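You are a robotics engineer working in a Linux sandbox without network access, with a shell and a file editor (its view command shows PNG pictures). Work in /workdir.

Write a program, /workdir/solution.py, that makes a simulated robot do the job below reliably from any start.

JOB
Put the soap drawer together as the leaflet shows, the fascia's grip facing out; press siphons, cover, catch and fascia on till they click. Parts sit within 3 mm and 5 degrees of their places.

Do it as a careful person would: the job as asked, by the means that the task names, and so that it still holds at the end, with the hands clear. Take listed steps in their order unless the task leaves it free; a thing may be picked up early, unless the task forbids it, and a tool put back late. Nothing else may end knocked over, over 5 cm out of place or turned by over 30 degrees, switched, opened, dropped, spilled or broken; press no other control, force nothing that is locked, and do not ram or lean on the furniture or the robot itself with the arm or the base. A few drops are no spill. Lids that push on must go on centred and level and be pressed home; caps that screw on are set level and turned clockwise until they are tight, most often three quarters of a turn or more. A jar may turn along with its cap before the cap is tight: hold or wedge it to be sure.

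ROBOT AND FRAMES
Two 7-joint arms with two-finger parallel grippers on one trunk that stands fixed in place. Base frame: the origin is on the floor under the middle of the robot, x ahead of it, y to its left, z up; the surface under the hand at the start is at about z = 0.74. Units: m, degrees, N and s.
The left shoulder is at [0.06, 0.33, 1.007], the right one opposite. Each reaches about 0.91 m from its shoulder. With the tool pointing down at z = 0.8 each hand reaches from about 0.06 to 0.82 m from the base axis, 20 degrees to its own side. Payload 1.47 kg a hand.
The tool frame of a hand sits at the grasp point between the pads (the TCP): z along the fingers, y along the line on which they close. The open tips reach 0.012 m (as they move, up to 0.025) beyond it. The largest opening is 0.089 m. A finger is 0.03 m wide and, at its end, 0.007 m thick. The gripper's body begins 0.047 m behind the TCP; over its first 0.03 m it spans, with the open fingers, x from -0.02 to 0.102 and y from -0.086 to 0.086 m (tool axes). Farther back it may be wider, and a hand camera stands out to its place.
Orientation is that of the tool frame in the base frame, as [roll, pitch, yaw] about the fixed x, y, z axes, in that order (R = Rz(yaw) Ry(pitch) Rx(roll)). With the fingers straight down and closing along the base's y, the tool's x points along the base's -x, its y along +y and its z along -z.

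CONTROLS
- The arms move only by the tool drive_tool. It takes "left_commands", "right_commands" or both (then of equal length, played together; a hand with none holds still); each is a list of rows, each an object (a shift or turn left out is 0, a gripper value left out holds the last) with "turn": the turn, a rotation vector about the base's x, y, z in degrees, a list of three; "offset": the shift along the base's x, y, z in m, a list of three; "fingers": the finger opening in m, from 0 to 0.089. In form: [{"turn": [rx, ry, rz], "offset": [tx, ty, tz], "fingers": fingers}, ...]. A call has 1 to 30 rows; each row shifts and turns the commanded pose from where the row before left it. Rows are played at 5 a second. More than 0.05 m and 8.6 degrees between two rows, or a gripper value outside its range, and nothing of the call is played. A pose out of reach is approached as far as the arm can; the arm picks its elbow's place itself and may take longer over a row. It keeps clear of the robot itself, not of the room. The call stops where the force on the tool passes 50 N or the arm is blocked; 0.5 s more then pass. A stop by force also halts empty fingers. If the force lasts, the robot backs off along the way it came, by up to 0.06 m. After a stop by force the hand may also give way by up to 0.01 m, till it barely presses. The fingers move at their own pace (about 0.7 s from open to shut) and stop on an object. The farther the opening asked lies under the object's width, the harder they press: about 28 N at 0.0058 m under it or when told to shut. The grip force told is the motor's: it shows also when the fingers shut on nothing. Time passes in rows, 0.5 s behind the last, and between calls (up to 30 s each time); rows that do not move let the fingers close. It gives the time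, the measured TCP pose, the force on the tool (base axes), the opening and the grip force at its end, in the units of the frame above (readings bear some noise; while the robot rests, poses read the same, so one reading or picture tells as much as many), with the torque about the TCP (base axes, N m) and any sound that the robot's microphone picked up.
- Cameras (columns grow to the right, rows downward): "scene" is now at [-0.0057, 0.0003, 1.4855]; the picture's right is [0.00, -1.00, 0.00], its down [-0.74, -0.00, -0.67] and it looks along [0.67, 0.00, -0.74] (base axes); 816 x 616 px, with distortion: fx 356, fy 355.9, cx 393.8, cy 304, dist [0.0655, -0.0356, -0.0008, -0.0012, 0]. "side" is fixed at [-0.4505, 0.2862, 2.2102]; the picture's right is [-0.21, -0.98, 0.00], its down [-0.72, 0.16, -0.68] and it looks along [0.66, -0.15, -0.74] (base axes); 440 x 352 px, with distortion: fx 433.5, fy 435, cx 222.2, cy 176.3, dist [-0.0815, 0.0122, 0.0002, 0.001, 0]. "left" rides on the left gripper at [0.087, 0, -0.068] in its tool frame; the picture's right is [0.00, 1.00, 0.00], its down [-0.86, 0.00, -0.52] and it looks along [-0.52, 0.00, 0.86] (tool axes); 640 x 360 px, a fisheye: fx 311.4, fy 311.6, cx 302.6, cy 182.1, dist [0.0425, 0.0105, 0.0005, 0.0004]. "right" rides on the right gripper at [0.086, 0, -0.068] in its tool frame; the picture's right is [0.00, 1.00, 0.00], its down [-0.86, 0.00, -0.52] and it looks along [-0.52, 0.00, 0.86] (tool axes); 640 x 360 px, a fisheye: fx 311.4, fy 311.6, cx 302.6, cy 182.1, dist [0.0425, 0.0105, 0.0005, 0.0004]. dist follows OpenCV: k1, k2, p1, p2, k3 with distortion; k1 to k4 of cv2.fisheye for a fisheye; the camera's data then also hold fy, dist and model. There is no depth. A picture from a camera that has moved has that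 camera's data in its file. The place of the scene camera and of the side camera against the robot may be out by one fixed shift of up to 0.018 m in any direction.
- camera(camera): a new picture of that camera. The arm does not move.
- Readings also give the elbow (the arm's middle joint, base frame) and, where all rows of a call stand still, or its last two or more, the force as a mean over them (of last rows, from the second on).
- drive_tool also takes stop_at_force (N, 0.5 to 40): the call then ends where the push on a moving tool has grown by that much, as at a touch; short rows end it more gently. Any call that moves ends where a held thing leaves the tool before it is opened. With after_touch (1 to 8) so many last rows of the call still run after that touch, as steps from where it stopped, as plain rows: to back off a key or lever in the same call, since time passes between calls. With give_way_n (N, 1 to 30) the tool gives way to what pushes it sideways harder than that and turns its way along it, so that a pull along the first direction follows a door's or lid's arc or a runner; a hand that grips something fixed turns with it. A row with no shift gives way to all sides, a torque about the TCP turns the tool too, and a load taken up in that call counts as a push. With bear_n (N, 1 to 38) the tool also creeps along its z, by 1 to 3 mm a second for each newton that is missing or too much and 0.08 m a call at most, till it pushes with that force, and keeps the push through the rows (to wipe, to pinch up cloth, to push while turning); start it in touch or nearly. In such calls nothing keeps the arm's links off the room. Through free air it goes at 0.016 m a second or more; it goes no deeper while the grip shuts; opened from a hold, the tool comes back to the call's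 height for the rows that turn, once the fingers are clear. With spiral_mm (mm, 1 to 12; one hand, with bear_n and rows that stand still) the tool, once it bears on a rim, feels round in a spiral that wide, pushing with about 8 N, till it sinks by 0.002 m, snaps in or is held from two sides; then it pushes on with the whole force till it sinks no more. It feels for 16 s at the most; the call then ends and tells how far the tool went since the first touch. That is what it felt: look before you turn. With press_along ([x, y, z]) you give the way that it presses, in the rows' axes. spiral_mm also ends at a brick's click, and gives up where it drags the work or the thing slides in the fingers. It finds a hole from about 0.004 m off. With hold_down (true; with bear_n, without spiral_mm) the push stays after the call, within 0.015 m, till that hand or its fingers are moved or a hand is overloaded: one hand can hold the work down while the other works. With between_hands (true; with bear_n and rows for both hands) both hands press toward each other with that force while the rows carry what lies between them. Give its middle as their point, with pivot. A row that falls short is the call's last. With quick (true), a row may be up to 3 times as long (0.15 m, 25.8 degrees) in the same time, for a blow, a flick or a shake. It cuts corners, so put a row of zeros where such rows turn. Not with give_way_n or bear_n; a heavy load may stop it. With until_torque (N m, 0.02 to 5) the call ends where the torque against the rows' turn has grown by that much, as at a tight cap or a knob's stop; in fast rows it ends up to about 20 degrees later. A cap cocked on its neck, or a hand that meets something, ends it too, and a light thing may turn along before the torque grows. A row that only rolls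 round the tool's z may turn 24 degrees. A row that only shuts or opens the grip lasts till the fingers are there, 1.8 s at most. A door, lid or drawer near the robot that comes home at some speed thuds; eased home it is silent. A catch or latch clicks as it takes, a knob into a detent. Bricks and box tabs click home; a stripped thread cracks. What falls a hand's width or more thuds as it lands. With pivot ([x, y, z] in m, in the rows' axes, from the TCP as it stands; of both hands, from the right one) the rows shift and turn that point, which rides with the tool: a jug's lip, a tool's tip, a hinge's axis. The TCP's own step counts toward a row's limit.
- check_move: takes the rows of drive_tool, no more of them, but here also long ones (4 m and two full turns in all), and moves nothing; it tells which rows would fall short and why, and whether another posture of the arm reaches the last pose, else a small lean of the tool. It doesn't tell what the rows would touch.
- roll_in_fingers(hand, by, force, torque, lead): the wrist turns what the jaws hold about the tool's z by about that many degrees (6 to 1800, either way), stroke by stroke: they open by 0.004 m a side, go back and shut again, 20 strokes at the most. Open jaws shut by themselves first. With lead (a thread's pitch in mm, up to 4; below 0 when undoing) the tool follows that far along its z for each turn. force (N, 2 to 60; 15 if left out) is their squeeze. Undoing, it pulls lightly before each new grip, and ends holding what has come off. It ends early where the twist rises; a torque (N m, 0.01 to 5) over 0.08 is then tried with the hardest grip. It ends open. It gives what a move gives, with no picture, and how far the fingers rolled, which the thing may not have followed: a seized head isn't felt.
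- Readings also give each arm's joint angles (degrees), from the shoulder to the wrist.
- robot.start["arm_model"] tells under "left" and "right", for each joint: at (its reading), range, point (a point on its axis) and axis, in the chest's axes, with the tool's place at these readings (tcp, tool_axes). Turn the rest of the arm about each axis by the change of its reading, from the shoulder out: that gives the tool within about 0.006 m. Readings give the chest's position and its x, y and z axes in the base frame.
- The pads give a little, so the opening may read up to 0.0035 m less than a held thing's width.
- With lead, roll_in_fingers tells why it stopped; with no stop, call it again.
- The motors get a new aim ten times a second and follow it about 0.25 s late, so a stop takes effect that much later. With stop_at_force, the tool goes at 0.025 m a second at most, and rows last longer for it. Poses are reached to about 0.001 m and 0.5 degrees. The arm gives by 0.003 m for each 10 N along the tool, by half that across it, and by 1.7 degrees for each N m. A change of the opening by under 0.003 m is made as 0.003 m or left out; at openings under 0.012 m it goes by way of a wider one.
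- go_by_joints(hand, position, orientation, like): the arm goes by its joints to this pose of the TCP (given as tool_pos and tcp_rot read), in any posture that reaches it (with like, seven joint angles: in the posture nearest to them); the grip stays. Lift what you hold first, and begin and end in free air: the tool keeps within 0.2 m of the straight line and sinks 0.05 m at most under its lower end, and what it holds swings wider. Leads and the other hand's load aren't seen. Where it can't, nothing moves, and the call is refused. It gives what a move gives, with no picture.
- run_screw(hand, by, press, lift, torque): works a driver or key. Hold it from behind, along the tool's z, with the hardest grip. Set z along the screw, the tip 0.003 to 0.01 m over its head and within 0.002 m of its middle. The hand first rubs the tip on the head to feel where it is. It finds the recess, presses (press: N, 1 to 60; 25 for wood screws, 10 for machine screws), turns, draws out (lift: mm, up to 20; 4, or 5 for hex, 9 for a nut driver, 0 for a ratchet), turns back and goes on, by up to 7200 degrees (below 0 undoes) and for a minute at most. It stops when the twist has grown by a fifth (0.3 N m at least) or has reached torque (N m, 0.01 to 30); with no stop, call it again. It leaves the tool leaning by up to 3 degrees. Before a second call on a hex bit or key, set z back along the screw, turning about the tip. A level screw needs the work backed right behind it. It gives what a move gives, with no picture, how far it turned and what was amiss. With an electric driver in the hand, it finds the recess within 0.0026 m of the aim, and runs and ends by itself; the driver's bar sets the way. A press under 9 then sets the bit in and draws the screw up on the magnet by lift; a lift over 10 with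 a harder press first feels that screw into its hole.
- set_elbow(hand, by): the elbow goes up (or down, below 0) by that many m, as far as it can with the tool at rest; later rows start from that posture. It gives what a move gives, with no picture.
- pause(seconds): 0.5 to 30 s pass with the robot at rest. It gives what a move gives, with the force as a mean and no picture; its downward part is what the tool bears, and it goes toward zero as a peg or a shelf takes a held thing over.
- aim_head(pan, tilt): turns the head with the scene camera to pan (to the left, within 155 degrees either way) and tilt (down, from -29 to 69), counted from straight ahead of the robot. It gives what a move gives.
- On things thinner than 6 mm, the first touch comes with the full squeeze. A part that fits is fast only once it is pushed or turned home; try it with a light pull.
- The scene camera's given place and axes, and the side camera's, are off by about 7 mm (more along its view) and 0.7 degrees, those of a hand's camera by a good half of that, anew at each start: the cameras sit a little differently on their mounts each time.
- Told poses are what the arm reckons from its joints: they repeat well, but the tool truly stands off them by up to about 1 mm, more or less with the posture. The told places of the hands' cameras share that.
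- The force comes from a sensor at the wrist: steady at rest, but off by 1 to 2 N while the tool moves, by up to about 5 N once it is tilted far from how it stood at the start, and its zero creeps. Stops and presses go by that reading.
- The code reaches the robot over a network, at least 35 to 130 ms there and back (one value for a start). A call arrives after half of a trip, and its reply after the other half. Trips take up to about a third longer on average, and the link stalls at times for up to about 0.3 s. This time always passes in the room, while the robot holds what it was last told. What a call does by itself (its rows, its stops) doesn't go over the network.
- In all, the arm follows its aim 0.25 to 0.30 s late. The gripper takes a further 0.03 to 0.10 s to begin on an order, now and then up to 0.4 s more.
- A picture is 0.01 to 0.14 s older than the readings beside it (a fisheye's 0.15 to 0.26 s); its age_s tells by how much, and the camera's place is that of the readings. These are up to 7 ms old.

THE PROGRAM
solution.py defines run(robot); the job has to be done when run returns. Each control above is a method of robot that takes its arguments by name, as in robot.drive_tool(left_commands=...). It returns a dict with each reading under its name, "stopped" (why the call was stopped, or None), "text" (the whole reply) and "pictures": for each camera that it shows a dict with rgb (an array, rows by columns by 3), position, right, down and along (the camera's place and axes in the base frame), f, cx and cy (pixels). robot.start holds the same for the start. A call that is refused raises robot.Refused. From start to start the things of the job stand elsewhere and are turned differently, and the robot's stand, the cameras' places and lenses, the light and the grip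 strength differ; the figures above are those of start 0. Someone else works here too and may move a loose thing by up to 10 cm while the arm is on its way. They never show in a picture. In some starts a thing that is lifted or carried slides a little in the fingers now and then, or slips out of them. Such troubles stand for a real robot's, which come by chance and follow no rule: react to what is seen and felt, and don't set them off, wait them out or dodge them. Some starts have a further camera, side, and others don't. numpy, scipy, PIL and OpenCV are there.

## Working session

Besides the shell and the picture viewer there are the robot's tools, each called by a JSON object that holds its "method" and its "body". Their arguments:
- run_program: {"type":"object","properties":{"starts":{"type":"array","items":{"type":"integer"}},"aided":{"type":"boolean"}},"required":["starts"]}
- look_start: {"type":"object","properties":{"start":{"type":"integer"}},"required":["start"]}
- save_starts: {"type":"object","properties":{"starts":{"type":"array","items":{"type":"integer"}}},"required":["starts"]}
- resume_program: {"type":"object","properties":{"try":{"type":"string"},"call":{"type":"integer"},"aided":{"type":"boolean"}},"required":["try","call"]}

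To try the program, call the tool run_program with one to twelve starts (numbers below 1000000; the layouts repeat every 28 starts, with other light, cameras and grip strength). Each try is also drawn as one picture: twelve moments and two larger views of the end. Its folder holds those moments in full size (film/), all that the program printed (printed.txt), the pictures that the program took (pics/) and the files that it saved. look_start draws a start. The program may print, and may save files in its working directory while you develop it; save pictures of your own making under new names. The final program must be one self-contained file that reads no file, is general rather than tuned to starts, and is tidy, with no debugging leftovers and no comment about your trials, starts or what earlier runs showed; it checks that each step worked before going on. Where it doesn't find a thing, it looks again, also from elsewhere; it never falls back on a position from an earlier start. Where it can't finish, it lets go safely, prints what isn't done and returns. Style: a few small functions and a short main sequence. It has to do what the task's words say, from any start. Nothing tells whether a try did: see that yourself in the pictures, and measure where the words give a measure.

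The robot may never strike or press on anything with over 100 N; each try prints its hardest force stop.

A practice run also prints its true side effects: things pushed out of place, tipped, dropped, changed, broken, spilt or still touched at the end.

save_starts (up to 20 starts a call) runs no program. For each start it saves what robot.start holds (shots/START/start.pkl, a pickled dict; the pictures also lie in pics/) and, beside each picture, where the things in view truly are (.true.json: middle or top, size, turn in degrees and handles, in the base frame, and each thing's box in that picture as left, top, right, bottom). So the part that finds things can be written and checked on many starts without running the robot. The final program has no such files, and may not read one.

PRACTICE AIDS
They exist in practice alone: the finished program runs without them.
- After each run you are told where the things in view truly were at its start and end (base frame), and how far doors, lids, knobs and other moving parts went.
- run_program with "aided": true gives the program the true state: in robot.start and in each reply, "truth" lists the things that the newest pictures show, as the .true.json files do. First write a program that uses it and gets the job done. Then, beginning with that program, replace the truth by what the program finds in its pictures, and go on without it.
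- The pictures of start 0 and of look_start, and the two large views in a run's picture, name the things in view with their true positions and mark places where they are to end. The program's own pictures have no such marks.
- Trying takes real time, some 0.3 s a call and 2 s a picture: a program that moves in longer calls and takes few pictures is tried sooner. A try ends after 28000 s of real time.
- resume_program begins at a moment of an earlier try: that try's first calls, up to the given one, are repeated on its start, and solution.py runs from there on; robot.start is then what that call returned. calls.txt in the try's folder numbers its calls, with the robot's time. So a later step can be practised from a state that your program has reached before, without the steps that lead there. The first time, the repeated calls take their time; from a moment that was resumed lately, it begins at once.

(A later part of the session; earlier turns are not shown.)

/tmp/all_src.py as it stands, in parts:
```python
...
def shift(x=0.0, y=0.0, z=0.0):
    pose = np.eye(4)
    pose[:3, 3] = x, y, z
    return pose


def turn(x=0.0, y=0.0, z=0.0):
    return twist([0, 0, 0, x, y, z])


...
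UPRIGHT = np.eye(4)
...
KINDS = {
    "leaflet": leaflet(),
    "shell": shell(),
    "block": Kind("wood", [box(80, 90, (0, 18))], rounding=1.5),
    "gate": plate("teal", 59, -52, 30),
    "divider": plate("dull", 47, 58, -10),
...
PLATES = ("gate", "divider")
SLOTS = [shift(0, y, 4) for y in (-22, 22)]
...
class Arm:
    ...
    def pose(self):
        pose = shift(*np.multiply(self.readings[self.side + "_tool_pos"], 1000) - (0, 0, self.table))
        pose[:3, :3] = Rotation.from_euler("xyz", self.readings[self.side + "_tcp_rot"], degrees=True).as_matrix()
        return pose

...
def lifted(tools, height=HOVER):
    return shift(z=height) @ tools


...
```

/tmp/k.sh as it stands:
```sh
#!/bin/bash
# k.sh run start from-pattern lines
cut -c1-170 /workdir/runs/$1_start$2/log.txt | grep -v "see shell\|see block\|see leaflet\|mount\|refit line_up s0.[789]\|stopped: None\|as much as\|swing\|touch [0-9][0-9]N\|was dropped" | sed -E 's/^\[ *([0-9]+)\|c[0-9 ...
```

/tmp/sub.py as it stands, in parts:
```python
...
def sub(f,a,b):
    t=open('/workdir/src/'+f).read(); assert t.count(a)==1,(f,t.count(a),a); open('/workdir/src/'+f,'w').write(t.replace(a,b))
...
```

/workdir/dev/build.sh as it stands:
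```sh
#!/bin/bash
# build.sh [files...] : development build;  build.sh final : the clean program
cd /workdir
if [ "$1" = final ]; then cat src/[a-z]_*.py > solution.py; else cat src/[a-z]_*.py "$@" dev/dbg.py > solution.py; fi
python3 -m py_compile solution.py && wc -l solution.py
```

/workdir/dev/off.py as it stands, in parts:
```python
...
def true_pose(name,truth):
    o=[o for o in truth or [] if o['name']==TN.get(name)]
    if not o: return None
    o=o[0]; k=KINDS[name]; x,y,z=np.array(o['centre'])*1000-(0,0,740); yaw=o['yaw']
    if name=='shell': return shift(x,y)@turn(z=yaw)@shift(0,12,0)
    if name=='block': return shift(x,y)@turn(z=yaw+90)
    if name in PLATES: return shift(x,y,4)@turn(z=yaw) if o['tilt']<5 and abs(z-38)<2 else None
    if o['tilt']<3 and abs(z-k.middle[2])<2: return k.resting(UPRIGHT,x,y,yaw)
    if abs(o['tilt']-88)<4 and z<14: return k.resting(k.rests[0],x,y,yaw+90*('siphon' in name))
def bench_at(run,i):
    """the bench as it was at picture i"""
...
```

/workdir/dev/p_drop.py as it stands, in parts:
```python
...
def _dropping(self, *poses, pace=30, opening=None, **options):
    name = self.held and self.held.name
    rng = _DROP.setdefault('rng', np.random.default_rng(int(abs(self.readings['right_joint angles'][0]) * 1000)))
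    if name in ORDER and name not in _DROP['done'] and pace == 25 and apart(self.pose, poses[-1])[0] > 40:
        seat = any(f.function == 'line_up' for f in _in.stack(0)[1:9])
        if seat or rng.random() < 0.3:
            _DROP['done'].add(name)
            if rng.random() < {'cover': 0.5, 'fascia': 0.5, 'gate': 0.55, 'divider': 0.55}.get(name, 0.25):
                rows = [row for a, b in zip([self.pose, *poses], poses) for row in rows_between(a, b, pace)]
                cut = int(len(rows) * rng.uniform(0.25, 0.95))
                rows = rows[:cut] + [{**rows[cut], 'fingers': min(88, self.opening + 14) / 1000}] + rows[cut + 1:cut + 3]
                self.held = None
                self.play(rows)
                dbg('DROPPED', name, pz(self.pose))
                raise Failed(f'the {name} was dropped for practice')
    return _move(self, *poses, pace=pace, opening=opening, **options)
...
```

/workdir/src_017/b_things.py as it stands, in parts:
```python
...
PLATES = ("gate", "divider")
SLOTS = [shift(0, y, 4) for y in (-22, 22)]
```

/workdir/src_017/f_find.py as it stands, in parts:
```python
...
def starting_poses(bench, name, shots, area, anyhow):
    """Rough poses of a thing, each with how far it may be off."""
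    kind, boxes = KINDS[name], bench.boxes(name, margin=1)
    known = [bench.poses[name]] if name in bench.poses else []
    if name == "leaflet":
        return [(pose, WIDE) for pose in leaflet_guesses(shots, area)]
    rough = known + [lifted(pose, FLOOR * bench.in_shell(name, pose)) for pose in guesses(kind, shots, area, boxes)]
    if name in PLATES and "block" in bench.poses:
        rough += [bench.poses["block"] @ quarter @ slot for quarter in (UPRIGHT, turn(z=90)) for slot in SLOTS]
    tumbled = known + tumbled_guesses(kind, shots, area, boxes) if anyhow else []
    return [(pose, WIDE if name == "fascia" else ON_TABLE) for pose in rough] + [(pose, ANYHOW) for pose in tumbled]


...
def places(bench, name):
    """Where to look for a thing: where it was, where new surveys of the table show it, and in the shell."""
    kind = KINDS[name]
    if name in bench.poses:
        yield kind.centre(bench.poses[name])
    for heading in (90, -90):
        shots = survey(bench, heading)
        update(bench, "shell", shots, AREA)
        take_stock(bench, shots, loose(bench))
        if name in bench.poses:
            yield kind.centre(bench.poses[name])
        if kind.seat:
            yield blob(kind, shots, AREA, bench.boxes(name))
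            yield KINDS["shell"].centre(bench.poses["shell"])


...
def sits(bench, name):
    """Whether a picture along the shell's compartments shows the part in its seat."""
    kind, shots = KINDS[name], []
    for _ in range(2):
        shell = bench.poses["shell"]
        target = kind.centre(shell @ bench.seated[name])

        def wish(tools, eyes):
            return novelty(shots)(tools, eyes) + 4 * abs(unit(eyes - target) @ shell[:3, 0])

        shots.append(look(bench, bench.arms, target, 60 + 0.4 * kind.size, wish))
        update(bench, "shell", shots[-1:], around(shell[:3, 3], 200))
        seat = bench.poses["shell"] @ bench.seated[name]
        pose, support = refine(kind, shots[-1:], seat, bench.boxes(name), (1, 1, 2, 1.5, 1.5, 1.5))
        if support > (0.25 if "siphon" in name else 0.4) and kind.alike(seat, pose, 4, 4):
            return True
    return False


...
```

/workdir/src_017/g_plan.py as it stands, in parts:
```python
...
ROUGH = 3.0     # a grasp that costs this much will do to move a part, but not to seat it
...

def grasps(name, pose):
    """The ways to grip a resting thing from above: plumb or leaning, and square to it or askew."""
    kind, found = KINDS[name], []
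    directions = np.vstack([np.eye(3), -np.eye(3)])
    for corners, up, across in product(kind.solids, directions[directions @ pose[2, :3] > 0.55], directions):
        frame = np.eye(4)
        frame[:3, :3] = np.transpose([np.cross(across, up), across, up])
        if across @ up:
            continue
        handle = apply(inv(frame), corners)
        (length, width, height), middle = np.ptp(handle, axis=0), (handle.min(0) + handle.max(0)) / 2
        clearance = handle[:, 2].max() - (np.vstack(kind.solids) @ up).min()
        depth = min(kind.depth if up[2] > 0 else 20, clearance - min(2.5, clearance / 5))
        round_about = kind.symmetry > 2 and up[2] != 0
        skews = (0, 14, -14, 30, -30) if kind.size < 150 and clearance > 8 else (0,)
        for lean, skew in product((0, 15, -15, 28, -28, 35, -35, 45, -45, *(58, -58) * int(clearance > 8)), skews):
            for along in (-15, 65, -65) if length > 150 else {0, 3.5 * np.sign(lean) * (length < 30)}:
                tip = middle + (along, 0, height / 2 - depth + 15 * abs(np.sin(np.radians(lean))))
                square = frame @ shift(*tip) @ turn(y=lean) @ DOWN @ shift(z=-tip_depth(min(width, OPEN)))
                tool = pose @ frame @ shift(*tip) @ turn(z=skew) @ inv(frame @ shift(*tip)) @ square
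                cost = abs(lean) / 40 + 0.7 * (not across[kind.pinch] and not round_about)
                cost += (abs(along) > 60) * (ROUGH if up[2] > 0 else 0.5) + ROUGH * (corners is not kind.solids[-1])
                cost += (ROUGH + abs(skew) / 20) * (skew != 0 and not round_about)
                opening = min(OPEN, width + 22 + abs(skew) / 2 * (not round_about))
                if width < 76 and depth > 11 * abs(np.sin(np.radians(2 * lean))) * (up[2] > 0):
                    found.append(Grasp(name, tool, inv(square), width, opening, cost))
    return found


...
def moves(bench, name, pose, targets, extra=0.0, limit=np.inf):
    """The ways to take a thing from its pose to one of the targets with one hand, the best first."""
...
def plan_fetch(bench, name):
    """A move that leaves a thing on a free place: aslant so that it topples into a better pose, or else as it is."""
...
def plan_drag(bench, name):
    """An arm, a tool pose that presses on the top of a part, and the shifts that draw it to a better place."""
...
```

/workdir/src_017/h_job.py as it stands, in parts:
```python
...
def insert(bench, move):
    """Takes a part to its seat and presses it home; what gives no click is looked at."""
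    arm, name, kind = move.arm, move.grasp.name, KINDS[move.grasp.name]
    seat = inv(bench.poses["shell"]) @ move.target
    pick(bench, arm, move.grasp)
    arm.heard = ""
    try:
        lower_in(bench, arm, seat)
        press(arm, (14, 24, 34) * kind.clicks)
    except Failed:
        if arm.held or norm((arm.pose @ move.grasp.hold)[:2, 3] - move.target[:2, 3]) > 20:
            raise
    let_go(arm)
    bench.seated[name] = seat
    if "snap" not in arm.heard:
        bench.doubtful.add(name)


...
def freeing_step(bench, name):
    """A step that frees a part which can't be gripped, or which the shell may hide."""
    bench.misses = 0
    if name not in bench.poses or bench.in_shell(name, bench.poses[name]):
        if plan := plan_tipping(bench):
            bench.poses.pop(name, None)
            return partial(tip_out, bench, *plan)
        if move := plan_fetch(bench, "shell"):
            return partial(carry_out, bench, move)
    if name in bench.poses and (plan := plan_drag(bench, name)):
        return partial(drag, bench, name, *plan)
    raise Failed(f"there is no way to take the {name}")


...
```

View /tmp/a.png

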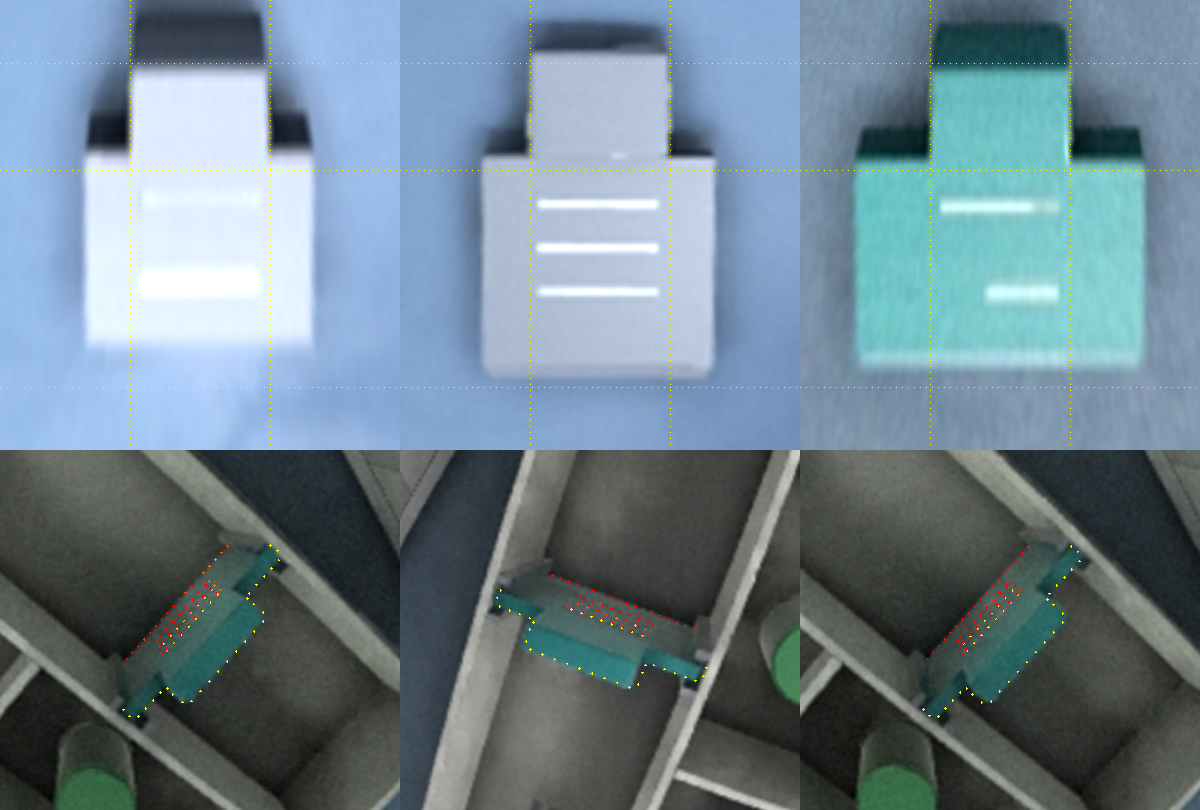

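```bash
cd /workdir; /tmp/k.sh 018 130 "DROPPED gate" 12 | cut -c1-170; echo; /tmp/k.sh 018 132 "INSERT divider" 24 | cut -c1-170| grep -v "poor hold"; echo; /tmp/k.sh 018 134 "INSERT green" 44 | cut -c1-170 | grep -v "poor hold\|see cover\|see catch\|see fascia\|see gate\|see divider\|see blue"; echo;  grep -B6 -A3 "50 N\|passed 50\|too high" runs/018_start115/log.txt | cut -c1-220 | head -20
```

```text
657 p48 DROPPED gate (602.0 155.9 164.3 | -179.9 0.3 61.6)
683 p51 see gate [] true(562 167 20 y-63 t107)
691 p52 see gate [] true(562 167 20 y-63 t107)
703 p53 see ANY gate s0.73/0.67 t107 (560.3 167.3 19) y-63 sure true(562 167 20 y-63 t107)
723 p54 see ANY gate s0.73/0.73 t107 (560.2 167.3 19) y-63 sure true(562 167 20 y-63 t107)
723 p54 !! Failed: there is no way to take the gate
775 p57 see gate s0.77/0.77 t107 (560.4 167.2 19) y-64 sure true(562 167 20 y-63 t107)
784 p58 see gate s0.73/1.03 t107 (560.3 167.5 19) y-63 sure true(562 167 20 y-63 t107)
784 p58 !! Failed: there is no way to take the gate
822 p61 see gate s0.76/0.76 t107 (560.3 167.3 19) y-64 sure true(562 167 20 y-63 t107)
830 p62 see gate s0.73/1.03 t107 (560.2 167.4 19) y-63 sure true(562 167 20 y-63 t107)
830 p62 !! Failed: there is no way to take the gate

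395 p32 INSERT divider l c0.6 lean 0>0 w28 g0.0 at(418,32)
415 p33 DROPPED divider (417.4 31.5 160.6 | -179.7 0.2 -3.6)
419 p34 DONE divider DOUBT true(361 138 7 y-76 t88) true(414 88 26 y-87 t0)
422 p35 refit sits s0.03 [ 0.1 -0.2 -0.3] [ 0.1 0.3 -0.1]
435 p36 refit sits s0.06 [-0.1 0.6 0.1] [1.7 0.1 0. ]
435 p36 SITS divider False true(361 138 7 y-76 t88) true(414 88 26 y-87 t0)
435 p36 !! Failed: the divider did not end in its seat
455 p39 see divider s0.24/0.24 t90 (319.9 102.8 27) y-82 sure true(361 138 7 y-76 t88)
468 p40 see divider [] sure true(361 138 7 y-76 t88)
474 p41 see ANY divider s0.71/0.65 t89 (362.8 138.6 7) y104 sure true(361 138 7 y-76 t88)
504 p42 see ANY divider s0.56/0.56 t89 (362.8 138.6 7) y104 sure true(361 138 7 y-76 t88)
504 p42 TIP right (466.8 7.5 53.2 | 178.0 -29.9 -4.0) (466.5 -397.2 71.2 | -150.0 0.0 90.0) (466.5 -144.3 124.8 | 75.0 0.0 90.0)
582 p43 touch 6N True z 72.7 left 12.4 
585 p43 SURVEY 90
616 p47 see gate s0.39/0.69 t0 (606.7 409.2 39) y94 sure true(603 409 38 y-75 t0)
616 p47 see divider s0.64/0.64 t90 (601.2 -218.5 3) y174 sure true(601 -220 3 y175 t88)
616 p47 see cover s0.71/0.71 t0 (740.3 -82.9 13) y97 sure true(740 -83 13 y97 t0)
616 p47 see fascia s0.93/0.93 t87 | s0.83/0.83 t87 (899.3 271.7 13) y15 true(901 272 11 y15 t87)
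616 p47 see catch s0.79/0.79 t90 | s0.66/0.66 t90 | s0.66/0.66 t90 (702.4 -237.7 9) y-117 true(702 -238 9 y-117 t90)
650 p48 see divider s0.71/0.71 t90 (602.0 -218.6 3) y175 sure true(601 -220 3 y175 t88)
650 p48 INSERT divider l c2.4 lean 45>45 w28 g1.1 at(415,29)
670 p49 touch 3N True z 27.3 left 5.0 
680 p50 hold divider w28.0 s 0.25 d [ 0.5 -0.4 1.5] [ 0.3 0.8 -0.3] est(414 30 94 t1) true(416 30 94 y-86 t2)
688 p50 touch 5N True z 83.5 from goal [-0.5 -0.8 -0.4] 

200 p16 INSERT green siphon l c0.3 lean 0>0 w24 g0.0 at(553,-65)
215 p17 DROPPED green siphon (552.9 -65.2 131.1 | -180.0 0.2 86.7)
220 p18 DONE green siphon DOUBT true(528 -21 22 y109 t0) true(498 -61 26 y-86 t0)
230 p19 refit sits s0.00 [0. 0. 0.] [0. 0. 0.]
243 p20 refit sits s0.00 [0. 0. 0.] [0. 0. 0.]
243 p20 SITS green siphon False true(528 -21 22 y109 t0) true(498 -61 26 y-86 t0)
243 p20 !! Failed: the green siphon did not end in its seat
273 p23 see green siphon [] true(528 -21 22 y109 t0)
285 p24 see green siphon s0.43/0.43 t0 | s0.29/0.29 t90 (528.2 -22.3 22) y91 true(528 -21 22 y109 t0)
290 p25 see ANY green siphon s0.68/0.62 t146 | s0.60/0.54 t32 | s0.55/0.49 t2 (518.9 -24.2 22) y-40 true(528 -21 22 y109 t0)
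290 p25 MOVE green siphon l c3.6 lean 9>62 w24 g0.7 at(419,136)
314 p26 !! Failed: the green siphon is not where it was
337 p29 see green siphon s0.56/0.56 t0 (527.9 -23.2 22) y89 sure true(528 -21 22 y109 t0)
350 p30 see green siphon s0.53/0.83 t0 (528.2 -22.7 22) y87 sure true(528 -21 22 y109 t0)
350 p30 INSERT green siphon l c0.6 lean 0>0 w24 g0.0 at(553,-63)
364 p31 !! Failed: the fingers missed the green siphon
387 p34 see green siphon s0.41/0.41 t0 (525.9 -20.3 22) y82 sure true(526 -18 22 y104 t0)
399 p35 see green siphon s0.50/0.80 t0 (526.2 -20.0 22) y112 sure true(526 -18 22 y104 t0)
399 p35 INSERT green siphon r c1.1 lean 15>15 w24 g0.4 at(556,-57)
422 p36 !! Failed: the fingers missed the green siphon
445 p39 see green siphon s0.64/0.64 t0 | s0.61/0.61 t90 | s0.59/0.59 t90 (524.8 -15.5 22) y116 true(524 -16 22 y101 t0)
457 p40 see green siphon s0.45/0.45 t0 | s0.31/0.31 t90 (524.2 -17.6 22) y115 true(524 -16 22 y101 t0)
464 p41 see ANY green siphon s0.59/0.53 t178 | s0.58/0.52 t1 (524.5 -17.1 21) y120 true(524 -16 22 y101 t0)
464 p41 TIP left (453.4 1.7 49.3 | -157.6 40.1 147.3) (451.2 565.0 67.3 | 139.1 20.7 -112.2) (572.0 355.6 119.8 | -90.0 -30.0 -90.0)
555 p42 touch 3N True z 49.9 left 3.6 
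558 p42 SURVEY 90
580 p46 see green siphon s0.75/1.18 t90 (548.4 374.7 12) y-146 sure true(547 375 12 y36 t90)
619 p47 see green siphon s0.76/1.17 t90 (547.3 375.5 12) y-143 sure true(547 375 12 y36 t90)
619 p47 MOVE green siphon l c2.6 lean 28>62 w24 g0.7 at(560,390)
655 p48 touch 3N True z 31.8 left 4.9 
664 p49 see green siphon s0.82/1.12 t0 (561.0 390.4 18) y3 sure true(561 390 18 y176 t0)
664 p49 INSERT green siphon l c0.3 lean 0>0 w24 g0.0 at(558,-53)
683 p51 hold green siphon w24.0 s 0.28 d [ 0.2 -0.3 -0.1] [ 0.1 0. -0.1] est(558 -53 79 t0) true(558 -53 79 y-132 t0)
690 p51 touch 5N True z 55.8 from goal [ 0.6 -0.9 0.7] 
703 p52 DONE green siphon true(561 -55 27 y-138 t0) true(509 -71 26 y-66 t0)
708 p53 MOVE blue siphon l c3.0 lean 28>62 w20 g0.7 at(500,120)

[232|c111|p17] DONE green siphon DOUBT true(472 94 28 y-98 t0) true(518 67 26 y66 t0)
[237|c115|p18]   see shell s0.88/1.18 t0 (507.6 72.1 26) y65 sure true(518 67 26 y66 t0)
[237|c115|p18]   refit sits s0.39 [-0.5 -0.3  0.2] [-0.9  0.2  0. ]
[237|c115|p18] SITS green siphon True true(472 94 28 y-98 t0) true(518 67 26 y66 t0)
[243|c118|p18]   touch 4N True z 70.7 from goal [ 2.1 -1.2 15.1] 
[246|c119|p18]   touch 25N False z 70.3 from goal [ 3.6 -2.  14.7] 
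[250|c120|p18]     left drive_tool stopped: stopped in row 16 (left hand): the force on the tool passed its limit at 50 N (the readings are from after the ['heard: snap']
[250|c120|p18]   touch 40N True z 69.8 from goal [ 8.6 -4.2 14.2] SNAP
[252|c121|p18] TOP PRESS True
[259|c125|p19]   see blue siphon s0.88/0.88 t90 (642.6 398.9 10) y-145 sure true(643 397 10 y125 t90)
```

```bash
cd /workdir; /tmp/k.sh 018 133 "INSERT catch" 170 | cut -c1-150 | grep -v "poor hold\|see cover\|see fascia\|see blue\|see green" | awk '!(/hold gate|touch 7N/ && ++n>6)' | head -60; echo; /tmp/k.sh 018 135 "INSERT cover" 24 | cut -c1-170 | grep -v "poor hold"
```

```text
711 p61 INSERT catch l c0.3 lean 0>0 w24 g0.0 at(449,167)
728 p62 DROPPED catch (449.0 167.1 126.0 | 179.9 0.1 0.0)
733 p63 DONE catch DOUBT true(491 98 17 y-88 t0) true(560 160 26 y90 t0)
736 p64 refit sits s0.30 [ 0.6 0. -1.7] [0.1 0.2 0.1]
748 p65 refit sits s0.00 [-0. -0. -0.] [ 0. -0. -0.]
748 p65 SITS catch False true(491 98 17 y-88 t0) true(560 160 26 y90 t0)
748 p65 !! Failed: the catch did not end in its seat
783 p68 see catch s0.86/0.86 t0 (491.4 97.1 16) y91 sure true(491 98 17 y-88 t0)
790 p69 see catch s0.70/1.00 t0 (491.2 97.2 16) y91 sure true(491 98 17 y-88 t0)
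790 p69 TIP right (505.2 244.0 49.3 | 179.8 45.0 0.2) (516.5 -402.3 67.3 | -135.0 0.0 -90.0) (516.5 -143.5 131.1 | 90.0 0.0 -90.0)
871 p70 touch 3N True z 49.4 left 3.1 
874 p70 SURVEY 90
902 p74 see gate s0.25/0.25 t90 | s0.24/0.24 t90 (515.5 88.1 33) y-89 sure true(518 107 38 y-90 t0)
902 p74 see divider s0.52/0.52 t90 | s0.48/0.48 t90 | s0.42/0.42 t90 (517.7 -198.6 3) y142 sure true(518 -199 3 y-39 t88)
902 p74 see catch s0.76/0.76 t0 | s0.74/0.74 t90 | s0.74/0.74 t90 (644.9 109.9 16) y88 true(646 110 17 y-90 t0)
936 p75 see divider s0.66/0.66 t90 (519.1 -198.0 3) y141 sure true(518 -199 3 y-39 t88)
936 p75 INSERT divider r c3.8 lean 35>55 w28 g0.9 at(557,216)
950 p76 touch 3N True z 27.1 left 4.0 
962 p77 hold divider w28.0 s 0.26 d [-0.6 -0.3 0.1] [-0.2 1.8 0.1] est(557 216 95 t2) true(558 216 95 y-90 t2)
970 p77 touch 5N True z 81.3 from goal [ 0.3 0.6 -1.2] 
974 p78 DONE divider DOUBT true(558 217 38 y-89 t0) true(560 158 26 y90 t0)
987 p79 refit sits s0.24 [0.1 0.1 0.5] [-0. 0.2 0.1]
994 p80 refit sits s0.51 [-1.2 -0.4 0. ] [-0.6 1.1 0.7]
994 p80 SITS divider True true(558 217 38 y-89 t0) true(560 158 26 y90 t0)
998 p81 see gate s0.25/0.25 t90 | s0.25/0.25 t90 (524.5 129.3 33) y90 sure true(518 107 38 y-90 t0)
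1012 p82 see gate [] sure true(518 107 38 y-90 t0)
1024 p83 see ANY gate s0.22/0.16 t144 | s0.16/0.10 t87 (512.0 106.5 59) y-104 sure true(518 107 38 y-90 t0)
1050 p84 see ANY gate s0.16/0.16 t144 | s0.21/0.15 t9 (512.2 106.7 59) y-104 sure true(518 107 38 y-90 t0)
1050 p84 SURVEY 90
1093 p88 see gate s0.36/0.36 t90 | s0.34/0.34 t90 (511.2 123.9 33) y-85 sure true(518 107 38 y-90 t0)
1093 p88 see catch s0.76/0.76 t90 | s0.76/0.76 t90 | s0.74/0.74 t0 | s0.70/0.70 t0 (645.3 110.0 16) y90 true(646 110 17 y-90 t0)
1133 p89 see gate s0.61/0.61 t90 | s0.44/0.44 t90 (518.3 83.9 33) y90 sure true(518 107 38 y-90 t0)
1146 p90 see gate s0.32/0.62 t90 (518.1 92.9 33) y90 sure true(518 107 38 y-90 t0)
1146 p90 MOVE gate r c1.3 lean 0>0 w6 g0.7 at(440,-47)
1172 p91 touch 3N True z 47.5 left 2.4 
1178 p92 see gate s0.36/0.66 t90 | s0.31/0.61 t90 (482.6 -23.0 30) y34 sure true(483 -23 34 y-150 t0)
1178 p92 INSERT gate l c2.4 lean 28>62 w6 g1.4 at(517,106)
1206 p94 hold gate w3.8 s 0.34 d [3.7 0.7 1.4] [ 2.1 -1.5 1.3] est(517 105 92 t1) true(518 101 93 y-84 t90)
1210 p94 touch 7N True z 106.2 from goal [ 0.2 -0.4 25.6] 
1214 p95 hold gate w3.8 s 0.33 d [2.3 0.5 1. ] [ 2. -1.7 1.4] est(518 106 97 t0) true(519 102 97 y-77 t88)
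1218 p95 touch 7N True z 105.9 from goal [ 0.7 1.7 26.8] 
1222 p96 hold gate w3.8 s 0.32 d [2.3 0.8 0.8] [ 2. -2.2 1.4] est(519 105 96 t0) true(520 101 95 y-81 t87)
1226 p96 touch 7N True z 106.1 from goal [-0.4 -2.3 26.8] 
1300 p106 !! Failed: the gate does not go into its seat
1311 p106 touch 3N True z 55.1 left 5.7 
1334 p109 see gate s0.33/0.33 t90 | s0.25/0.25 t90 (482.3 -22.6 30) y35 sure true(483 -23 34 y-150 t0)
1346 p110 see gate s0.33/0.63 t90 (485.4 -22.2 30) y31 sure true(483 -23 34 y-150 t0)
1346 p110 INSERT gate l c2.3 lean 28>62 w6 g1.4 at(515,108)
1466 p124 !! Failed: the gate does not go into its seat
1477 p124 touch 3N True z 52.3 left 2.9 
1501 p127 see gate s0.75/0.75 t90 (469.6 4.1 3) y-151 sure true(471 2 3 y-151 t88)
1513 p128 see gate s0.57/0.87 t90 (469.9 2.6 3) y-151 sure true(471 2 3 y-151 t88)
1513 p128 MOVE gate r c3.7 lean 15>15 w28 g0.4 at(435,-30)
1536 p129 touch 3N True z 25.7 left 3.7 
1550 p129 touch 3N True z 27.8 left 2.9 
1556 p130 see gate s0.65/0.95 t90 (468.0 -29.3 3) y90 sure true(467 -30 3 y90 t88)
1556 p130 INSERT gate r c2.4 lean 28>62 w28 g0.7 at(513,111)
1568 p131 touch 3N True z 27.0 left 3.9 
1586 p132 touch 5N True z 79.2 from goal [0. 0.1 0.3] 
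1590 p133 DONE gate DOUBT true(513 110 38 y89 t0) true(556 161 26 y89 t0)

630 p55 INSERT cover r c0.5 lean 0>0 w12 g0.0 at(570,49)
652 p56 DROPPED cover (571.4 49.3 102.8 | -180.0 0.1 -49.0)
656 p57 DONE cover DOUBT true(577 42 62 y136 t11) true(549 13 26 y139 t0)
667 p58 refit sits s0.37 [0.8 0.3 2.7] [-2.2 -0.3 0.1]
678 p59 refit sits s0.35 [-0. -0.7 0.9] [ 0. -2. -2.2]
678 p59 SITS cover False true(577 42 62 y136 t11) true(549 13 26 y139 t0)
678 p59 !! Failed: the cover did not end in its seat
712 p62 see cover s0.50/0.50 t0 (573.2 45.0 57) y136 sure true(577 42 62 y136 t11)
723 p63 see cover s0.38/0.68 t0 (576.8 40.8 57) y135 sure true(577 42 62 y136 t11)
723 p63 INSERT cover r c0.5 lean 0>0 w12 g0.0 at(570,49)
772 p67 see cover s0.50/0.50 t0 (576.3 43.3 57) y135 sure true(580 41 62 y136 t11)
784 p68 see cover s0.42/0.72 t0 (579.7 39.5 57) y135 sure true(580 41 62 y136 t11)
784 p68 INSERT cover r c0.5 lean 0>0 w12 g0.0 at(573,47)
797 p69 !! Failed: the right hand did not arrive: it fell short
834 p72 see cover s0.48/0.48 t0 (577.1 43.3 57) y135 sure true(581 41 62 y136 t10)
846 p73 see cover s0.42/0.72 t0 (579.9 40.1 57) y134 sure true(581 41 62 y136 t10)
846 p73 INSERT cover r c0.5 lean 0>0 w12 g0.0 at(574,48)
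863 p75 hold cover w12.0 s 0.13 d [ 0.5 1. -2. ] [-0.4 -0.3 -0.2] est(575 47 76 t0) true(576 49 76 y139 t1)
869 p75 touch 5N True z 82.0 from goal [ 0. -0. 1.3] 
879 p76 DONE cover true(578 50 57 y138 t0) true(555 15 26 y138 t0)
884 p77 see catch s0.83/1.25 t90 (423.0 -270.8 9) y-135 sure true(423 -270 9 y-136 t90)
884 p77 MOVE catch r c3.6 lean 45>45 w24 g1.1 at(350,-150)
913 p78 touch 3N True z 32.9 left 2.3 SNAP
```

```bash
cd /workdir; cat /tmp/sub.py; python3 - <<'EOF'
exec(open('/tmp/sub.py').read())
sub('g_plan.py','''        round_about = kind.symmetry > 2 and up[2] != 0
        skews = (0, 14, -14, 30, -30) if kind.size < 150 and clearance > 8 else (0,)
        for lean, skew in product((0, 15, -15, 28, -28, 35, -35, 45, -45, *(58, -58) * int(clearance > 8)), skews):
            for along in (-15, 65, -65) if length > 150 else {0, 3.5 * np.sign(lean) * (length < 30)}:
''','''        round_about, flat = kind.symmetry > 2 and up[2] != 0, clearance < 8
        skews = (0, 14, -14, 30, -30) if kind.size < 150 and not flat else (0,)
        for lean, skew in product((0, 15, -15, 28, -28, 35, -35, 45, -45, 58, -58), skews):
            for along in finger_offsets(length, lean, flat):
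''')
sub('g_plan.py','''def grasps(name, pose):''','''def finger_offsets(length, lean, flat):
    """Where along a handle the fingers may sit; on a flat thing their low corner has to be near its middle."""
    if flat:
        return [-10 * np.sign(lean) * (abs(lean) > 20)]
    return (-15, 65, -65) if length > 150 else {0, 3.5 * np.sign(lean) * (length < 30)}


def grasps(name, pose):''')
sub('g_plan.py','''    kind = KINDS[name]
    if pose[2, 2] < 0.9 and name not in PLATES:
        return None
    found = moves(bench, name, pose, bench.poses["shell"] @ shift(*kind.seat) @ kind.turns, limit=ROUGH)
''','''    """A move to the seat. A plate that lay is held too low to get there, and slides down the end of its guides."""
    kind, lying = KINDS[name], pose[2, 2] < 0.9
    if lying and name not in PLATES:
        return None
    targets = lifted(bench.poses["shell"] @ shift(*kind.seat) @ kind.turns, 20 * lying)
    found = moves(bench, name, pose, targets, limit=ROUGH)
''')
sub('h_job.py','''    bench.seated[name] = seat
''','''    bench.seated[name] = lifted(seat, kind.seat[2] - seat[2, 3])
''')
sub('f_find.py','''support > (0.25 if "siphon" in name else 0.4) and''','''support > (0.2 if kind.seat[2] < 10 and name != "fascia" else 0.4) and''')
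sub('f_find.py','''        rough += [bench.poses["block"] @ quarter @ slot for quarter in (UPRIGHT, turn(z=90)) for slot in SLOTS]
''','''        rough += [bench.poses["block"] @ quarter @ slot for quarter in (UPRIGHT, turn(z=90)) for slot in SLOTS]
        rough += [bench.poses["shell"] @ shift(*kind.seat)]
''')
sub('h_job.py','''            return partial(tip_out, bench, *plan)
        if move := plan_fetch(bench, "shell"):
            return partial(carry_out, bench, move)
    if name in bench.poses and (plan := plan_drag(bench, name)):
        return partial(drag, bench, name, *plan)
''','''            return partial(tip_out, bench, *plan)
    elif plan := plan_drag(bench, name):
        return partial(drag, bench, name, *plan)
    if move := plan_fetch(bench, "shell"):
        return partial(carry_out, bench, move)
''')
EOF
sed -i 's/support > (0.2 if kind.seat\[2\] < 10 and name != "fascia" else 0.4) and/support > (0.2 if name in PLATES or "siphon" in name else 0.4) and/' src/f_find.py; grep -n "0.2 if name in PLATES" src/f_find.py; cat dev/t_flat.py
```

```text
import re
def sub(f,a,b):
    t=open('/workdir/src/'+f).read(); assert t.count(a)==1,(f,t.count(a),a); open('/workdir/src/'+f,'w').write(t.replace(a,b))
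def fn(f,name,new):
    """replace a top-level function"""
    t=open('/workdir/src/'+f).read()
    m=re.search(r'^def %s\(.*?(?=^\n\n\S|\Z)'%name,t,re.S|re.M); assert m,(f,name)
    new=new.strip('\n')
    rest=t[m.end():]
    open('/workdir/src/'+f,'w').write(t[:m.start()]+new+'\n'+rest if new else t[:m.start()]+rest.lstrip('\n'))
186:        if support > (0.2 if name in PLATES or "siphon" in name else 0.4) and kind.alike(seat, pose, 4, 4):
A=__import__('sys').argv[1:]; __import__('sys').argv=['x']
exec(open('/workdir/dev/t_sim.py').read())
def touch(arm,goal,force,pace=1):
    setpose(arm,lifted(goal,(3 if arm.held else 5.5) if force==3 else 5 if force==5 else 10 if force==4 else 0)); return force in (3,4,5)
for n in eval(A[0]):
    b=bench_of(n); attempt(b,bring_near,'shell'); rng=np.random.default_rng(n); out=[]
    for name in ORDER[:2]: b.poses.pop(name); b.seated[name]=shift(*KINDS[name].seat)
    for name,rest in (('divider',ON_FRONT),('gate',ON_FRONT),('fascia',ON_HEAD)):
        k=KINDS[name]
        while True:
            c=b.poses['shell'][:2,3]+rng.normal(size=2)*140
            p=k.resting(rest,*c,rng.uniform(0,360))
            if leeway(b,name,p)>3 and not b.in_shell(name,p) and 300<c[0]<880: break
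        b.poses[name]=p; b.sure.add(name); t=time.time(); W['o']=[]
        for _ in range(4 if name in PLATES else 1):
            if name not in b.seated: attempt(b,advance,name)
        b.doubtful.clear()
        out.append('%s %s %s %.0fs'%('ok ' if name in b.seated or name=='fascia' else 'BAD',c.round(),' ; '.join(W['o']),time.time()-t))
    _print(n,*out,sep='\n   ',flush=True)
```

```bash
cd /workdir; python3 - <<'EOF'
exec(open('/tmp/sub.py').read())
sub('f_find.py','''    if name in PLATES and "block" in bench.poses:
        rough += [bench.poses["block"] @ quarter @ slot for quarter in (UPRIGHT, turn(z=90)) for slot in SLOTS]
        rough += [bench.poses["shell"] @ shift(*kind.seat)]
''','''    if name in PLATES:
        rough += [bench.poses["shell"] @ shift(*kind.seat)]
        rough += [bench.poses["block"] @ slot for slot in SLOTS if "block" in bench.poses]
''')
sub('b_things.py','SLOTS = [shift(0, y, 4) for y in (-22, 22)]','SLOTS = [turn(z=yaw) @ shift(0, y, 4) for yaw in (0, 90) for y in (-22, 22)]')
EOF
cd dev; (timeout 540 python3 - "range(0,7)" < t_flat.py > /tmp/s0.txt 2>&1 &  timeout 540 python3 - "range(7,14)" < t_flat.py > /tmp/s1.txt 2>&1; wait); cat /tmp/s0.txt /tmp/s1.txt | cut -c1-190
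```

```text
0
   ok  [303. -27.] ins divider l c3.1 lean 35>55 w28 g0.9 at(488,118) 2s
   ok  [538. 206.] MOVE gate l c7.9 lean 28>28 w28 g0.7 at(427,270) ; MOVE gate l c5.6 lean 15>15 w28 g0.4 at(380,223) ; ins gate l c3.9 lean 35>55 w28 g0.9 at(452,7) 14s
   ok  [ 689. -116.] MOVE fascia r c1.1 lean 0>40 w22 g0.0 at(403,-180) 4s
1
   ok  [381.  91.] MOVE divider l c3.0 lean 15>15 w28 g0.4 at(333,180) ; ins divider r c1.9 lean 35>55 w28 g0.9 at(382,-135) 7s
   ok  [403. 206.] ins gate r c4.1 lean 28>62 w28 g0.7 at(472,-60) 2s
   ok  [367. 196.] MOVE fascia l c0.6 lean 0>40 w22 g0.0 at(373,210) 4s
2
   ok  [342. 467.] MOVE divider l c6.7 lean 35>35 w28 g0.9 at(620,485) ; ins divider l c2.2 lean 35>55 w28 g0.9 at(414,271) 7s
   ok  [438. 205.] DRAG gate [ 13. -57.] ; ins gate l c1.9 lean 35>55 w28 g0.9 at(446,384) 6s
   ok  [667. 380.] MOVE fascia l c1.6 lean 0>40 w22 g0.0 at(572,140) 2s
3
   ok  [ 791. -285.] ins divider r c2.2 lean 35>55 w28 g0.9 at(538,122) 1s
   ok  [721. 149.] MOVE gate l c6.4 lean 28>28 w28 g0.7 at(427,-60) ; ins gate l c3.9 lean 35>55 w28 g0.9 at(456,38) 7s
   ok  [498. 270.] MOVE fascia l c1.1 lean 0>40 w22 g0.0 at(463,360) 6s
4
   ok  [ 606. -278.] ins divider r c3.3 lean 28>62 w28 g0.7 at(467,-13) 1s
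   ok  [ 829. -317.] ins gate r c3.3 lean 45>45 w28 g1.1 at(545,-99) 1s
   ok  [ 721. -305.] MOVE fascia r c1.2 lean 0>40 w22 g0.0 at(572,-350) 2s
5
   ok  [ 436. -190.] ins divider l c2.9 lean 35>55 w28 g0.9 at(541,54) 1s
   ok  [607. 155.] ins gate l c1.9 lean 28>62 w28 g0.7 at(535,-63) 1s
   ok  [777.  34.] MOVE fascia r c4.0 lean 45>57 w22 g1.6 at(370,-168) 2s
6
   ok  [567. 369.] ins divider l c2.8 lean 35>55 w28 g0.9 at(404,63) 1s
   ok  [401. 262.] ins gate l c2.9 lean 45>45 w28 g1.1 at(455,169) 1s
   ok  [512. 330.] MOVE fascia l c0.9 lean 0>40 w22 g0.0 at(520,372) 3s
7
   ok  [446. 152.] ins divider r c2.0 lean 28>62 w28 g0.7 at(408,-87) 1s
   ok  [ 535. -224.] DRAG gate [68. 15.] ; ins gate r c4.5 lean 28>62 w28 g0.7 at(483,2) 3s
   ok  [ 404. -214.] MOVE fascia r c1.2 lean 0>40 w22 g0.0 at(362,-470) 4s
8
   ok  [ 371. -444.] ins divider r c1.7 lean 28>62 w28 g0.7 at(455,-73) 1s
   ok  [615. -13.] MOVE gate l c4.4 lean 28>28 w28 g0.7 at(470,43) ; ins gate r c2.1 lean 28>62 w28 g0.7 at(370,-153) 5s
   ok  [540.  91.] MOVE fascia l c0.6 lean 0>40 w22 g0.0 at(463,120) 5s
9
   ok  [669. 246.] ins divider l c3.2 lean 15>75 w28 g0.4 at(568,28) 1s
   ok  [570. 439.] ins gate l c3.0 lean 45>45 w28 g1.1 at(606,139) 1s
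   ok  [506. 306.] MOVE fascia l c0.9 lean 0>40 w22 g0.0 at(490,318) 4s
10
   ok  [559. 229.] ins divider l c2.4 lean 58>32 w28 g1.4 at(477,156) 1s
   ok  [ 423. -153.] ins gate r c1.5 lean 28>62 w28 g0.7 at(391,76) 1s
   ok  [583. 246.] MOVE fascia l c1.1 lean 0>40 w22 g0.0 at(542,350) 3s
11
   ok  [301.  10.] ins divider r c1.5 lean 15>75 w28 g0.4 at(571,-53) 2s
   ok  [ 346. -254.] ins gate r c2.2 lean 28>62 w28 g0.7 at(460,-17) 1s
   ok  [ 395. -288.] MOVE fascia r c0.9 lean 0>40 w22 g0.0 at(370,-288) 4s
12
   ok  [439. 144.] DRAG divider [13. 49.] ; ins divider l c4.7 lean 35>55 w28 g0.9 at(444,56) 4s
   ok  [ 352. -187.] MOVE gate l c5.9 lean 15>15 w28 g0.4 at(320,197) ; ins gate r c2.2 lean 45>45 w28 g1.1 at(416,-57) 5s
   ok  [689. 122.] MOVE fascia l c1.4 lean 0>40 w22 g0.0 at(373,210) 3s
13
   ok  [ 736. -401.] ins divider r c2.5 lean 28>62 w28 g0.7 at(422,41) 1s
   ok  [490. 215.] MOVE gate l c5.5 lean 58>58 w28 g1.4 at(590,425) ; ins gate l c1.9 lean 28>62 w28 g0.7 at(531,-1) 4s
   ok  [736.  34.] MOVE fascia l c2.0 lean 15>42 w22 g0.4 at(550,312) 3s
```

```bash
cd /workdir; sed "s/{'cover': 0.5, 'fascia': 0.5, 'gate': 0.55, 'divider': 0.55}.get(name, 0.25)/1/" dev/p_drop.py > dev/p_plates.py; cat >> dev/p_plates.py <<'EOF'
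_unfinished = unfinished
def unfinished(bench):
    return [name for name in _unfinished(bench) if name in PLATES]
EOF
bash dev/build.sh dev/p_plates.py; rm -rf src_019; cp -r src src_019
```

```text
1944 solution.py
```

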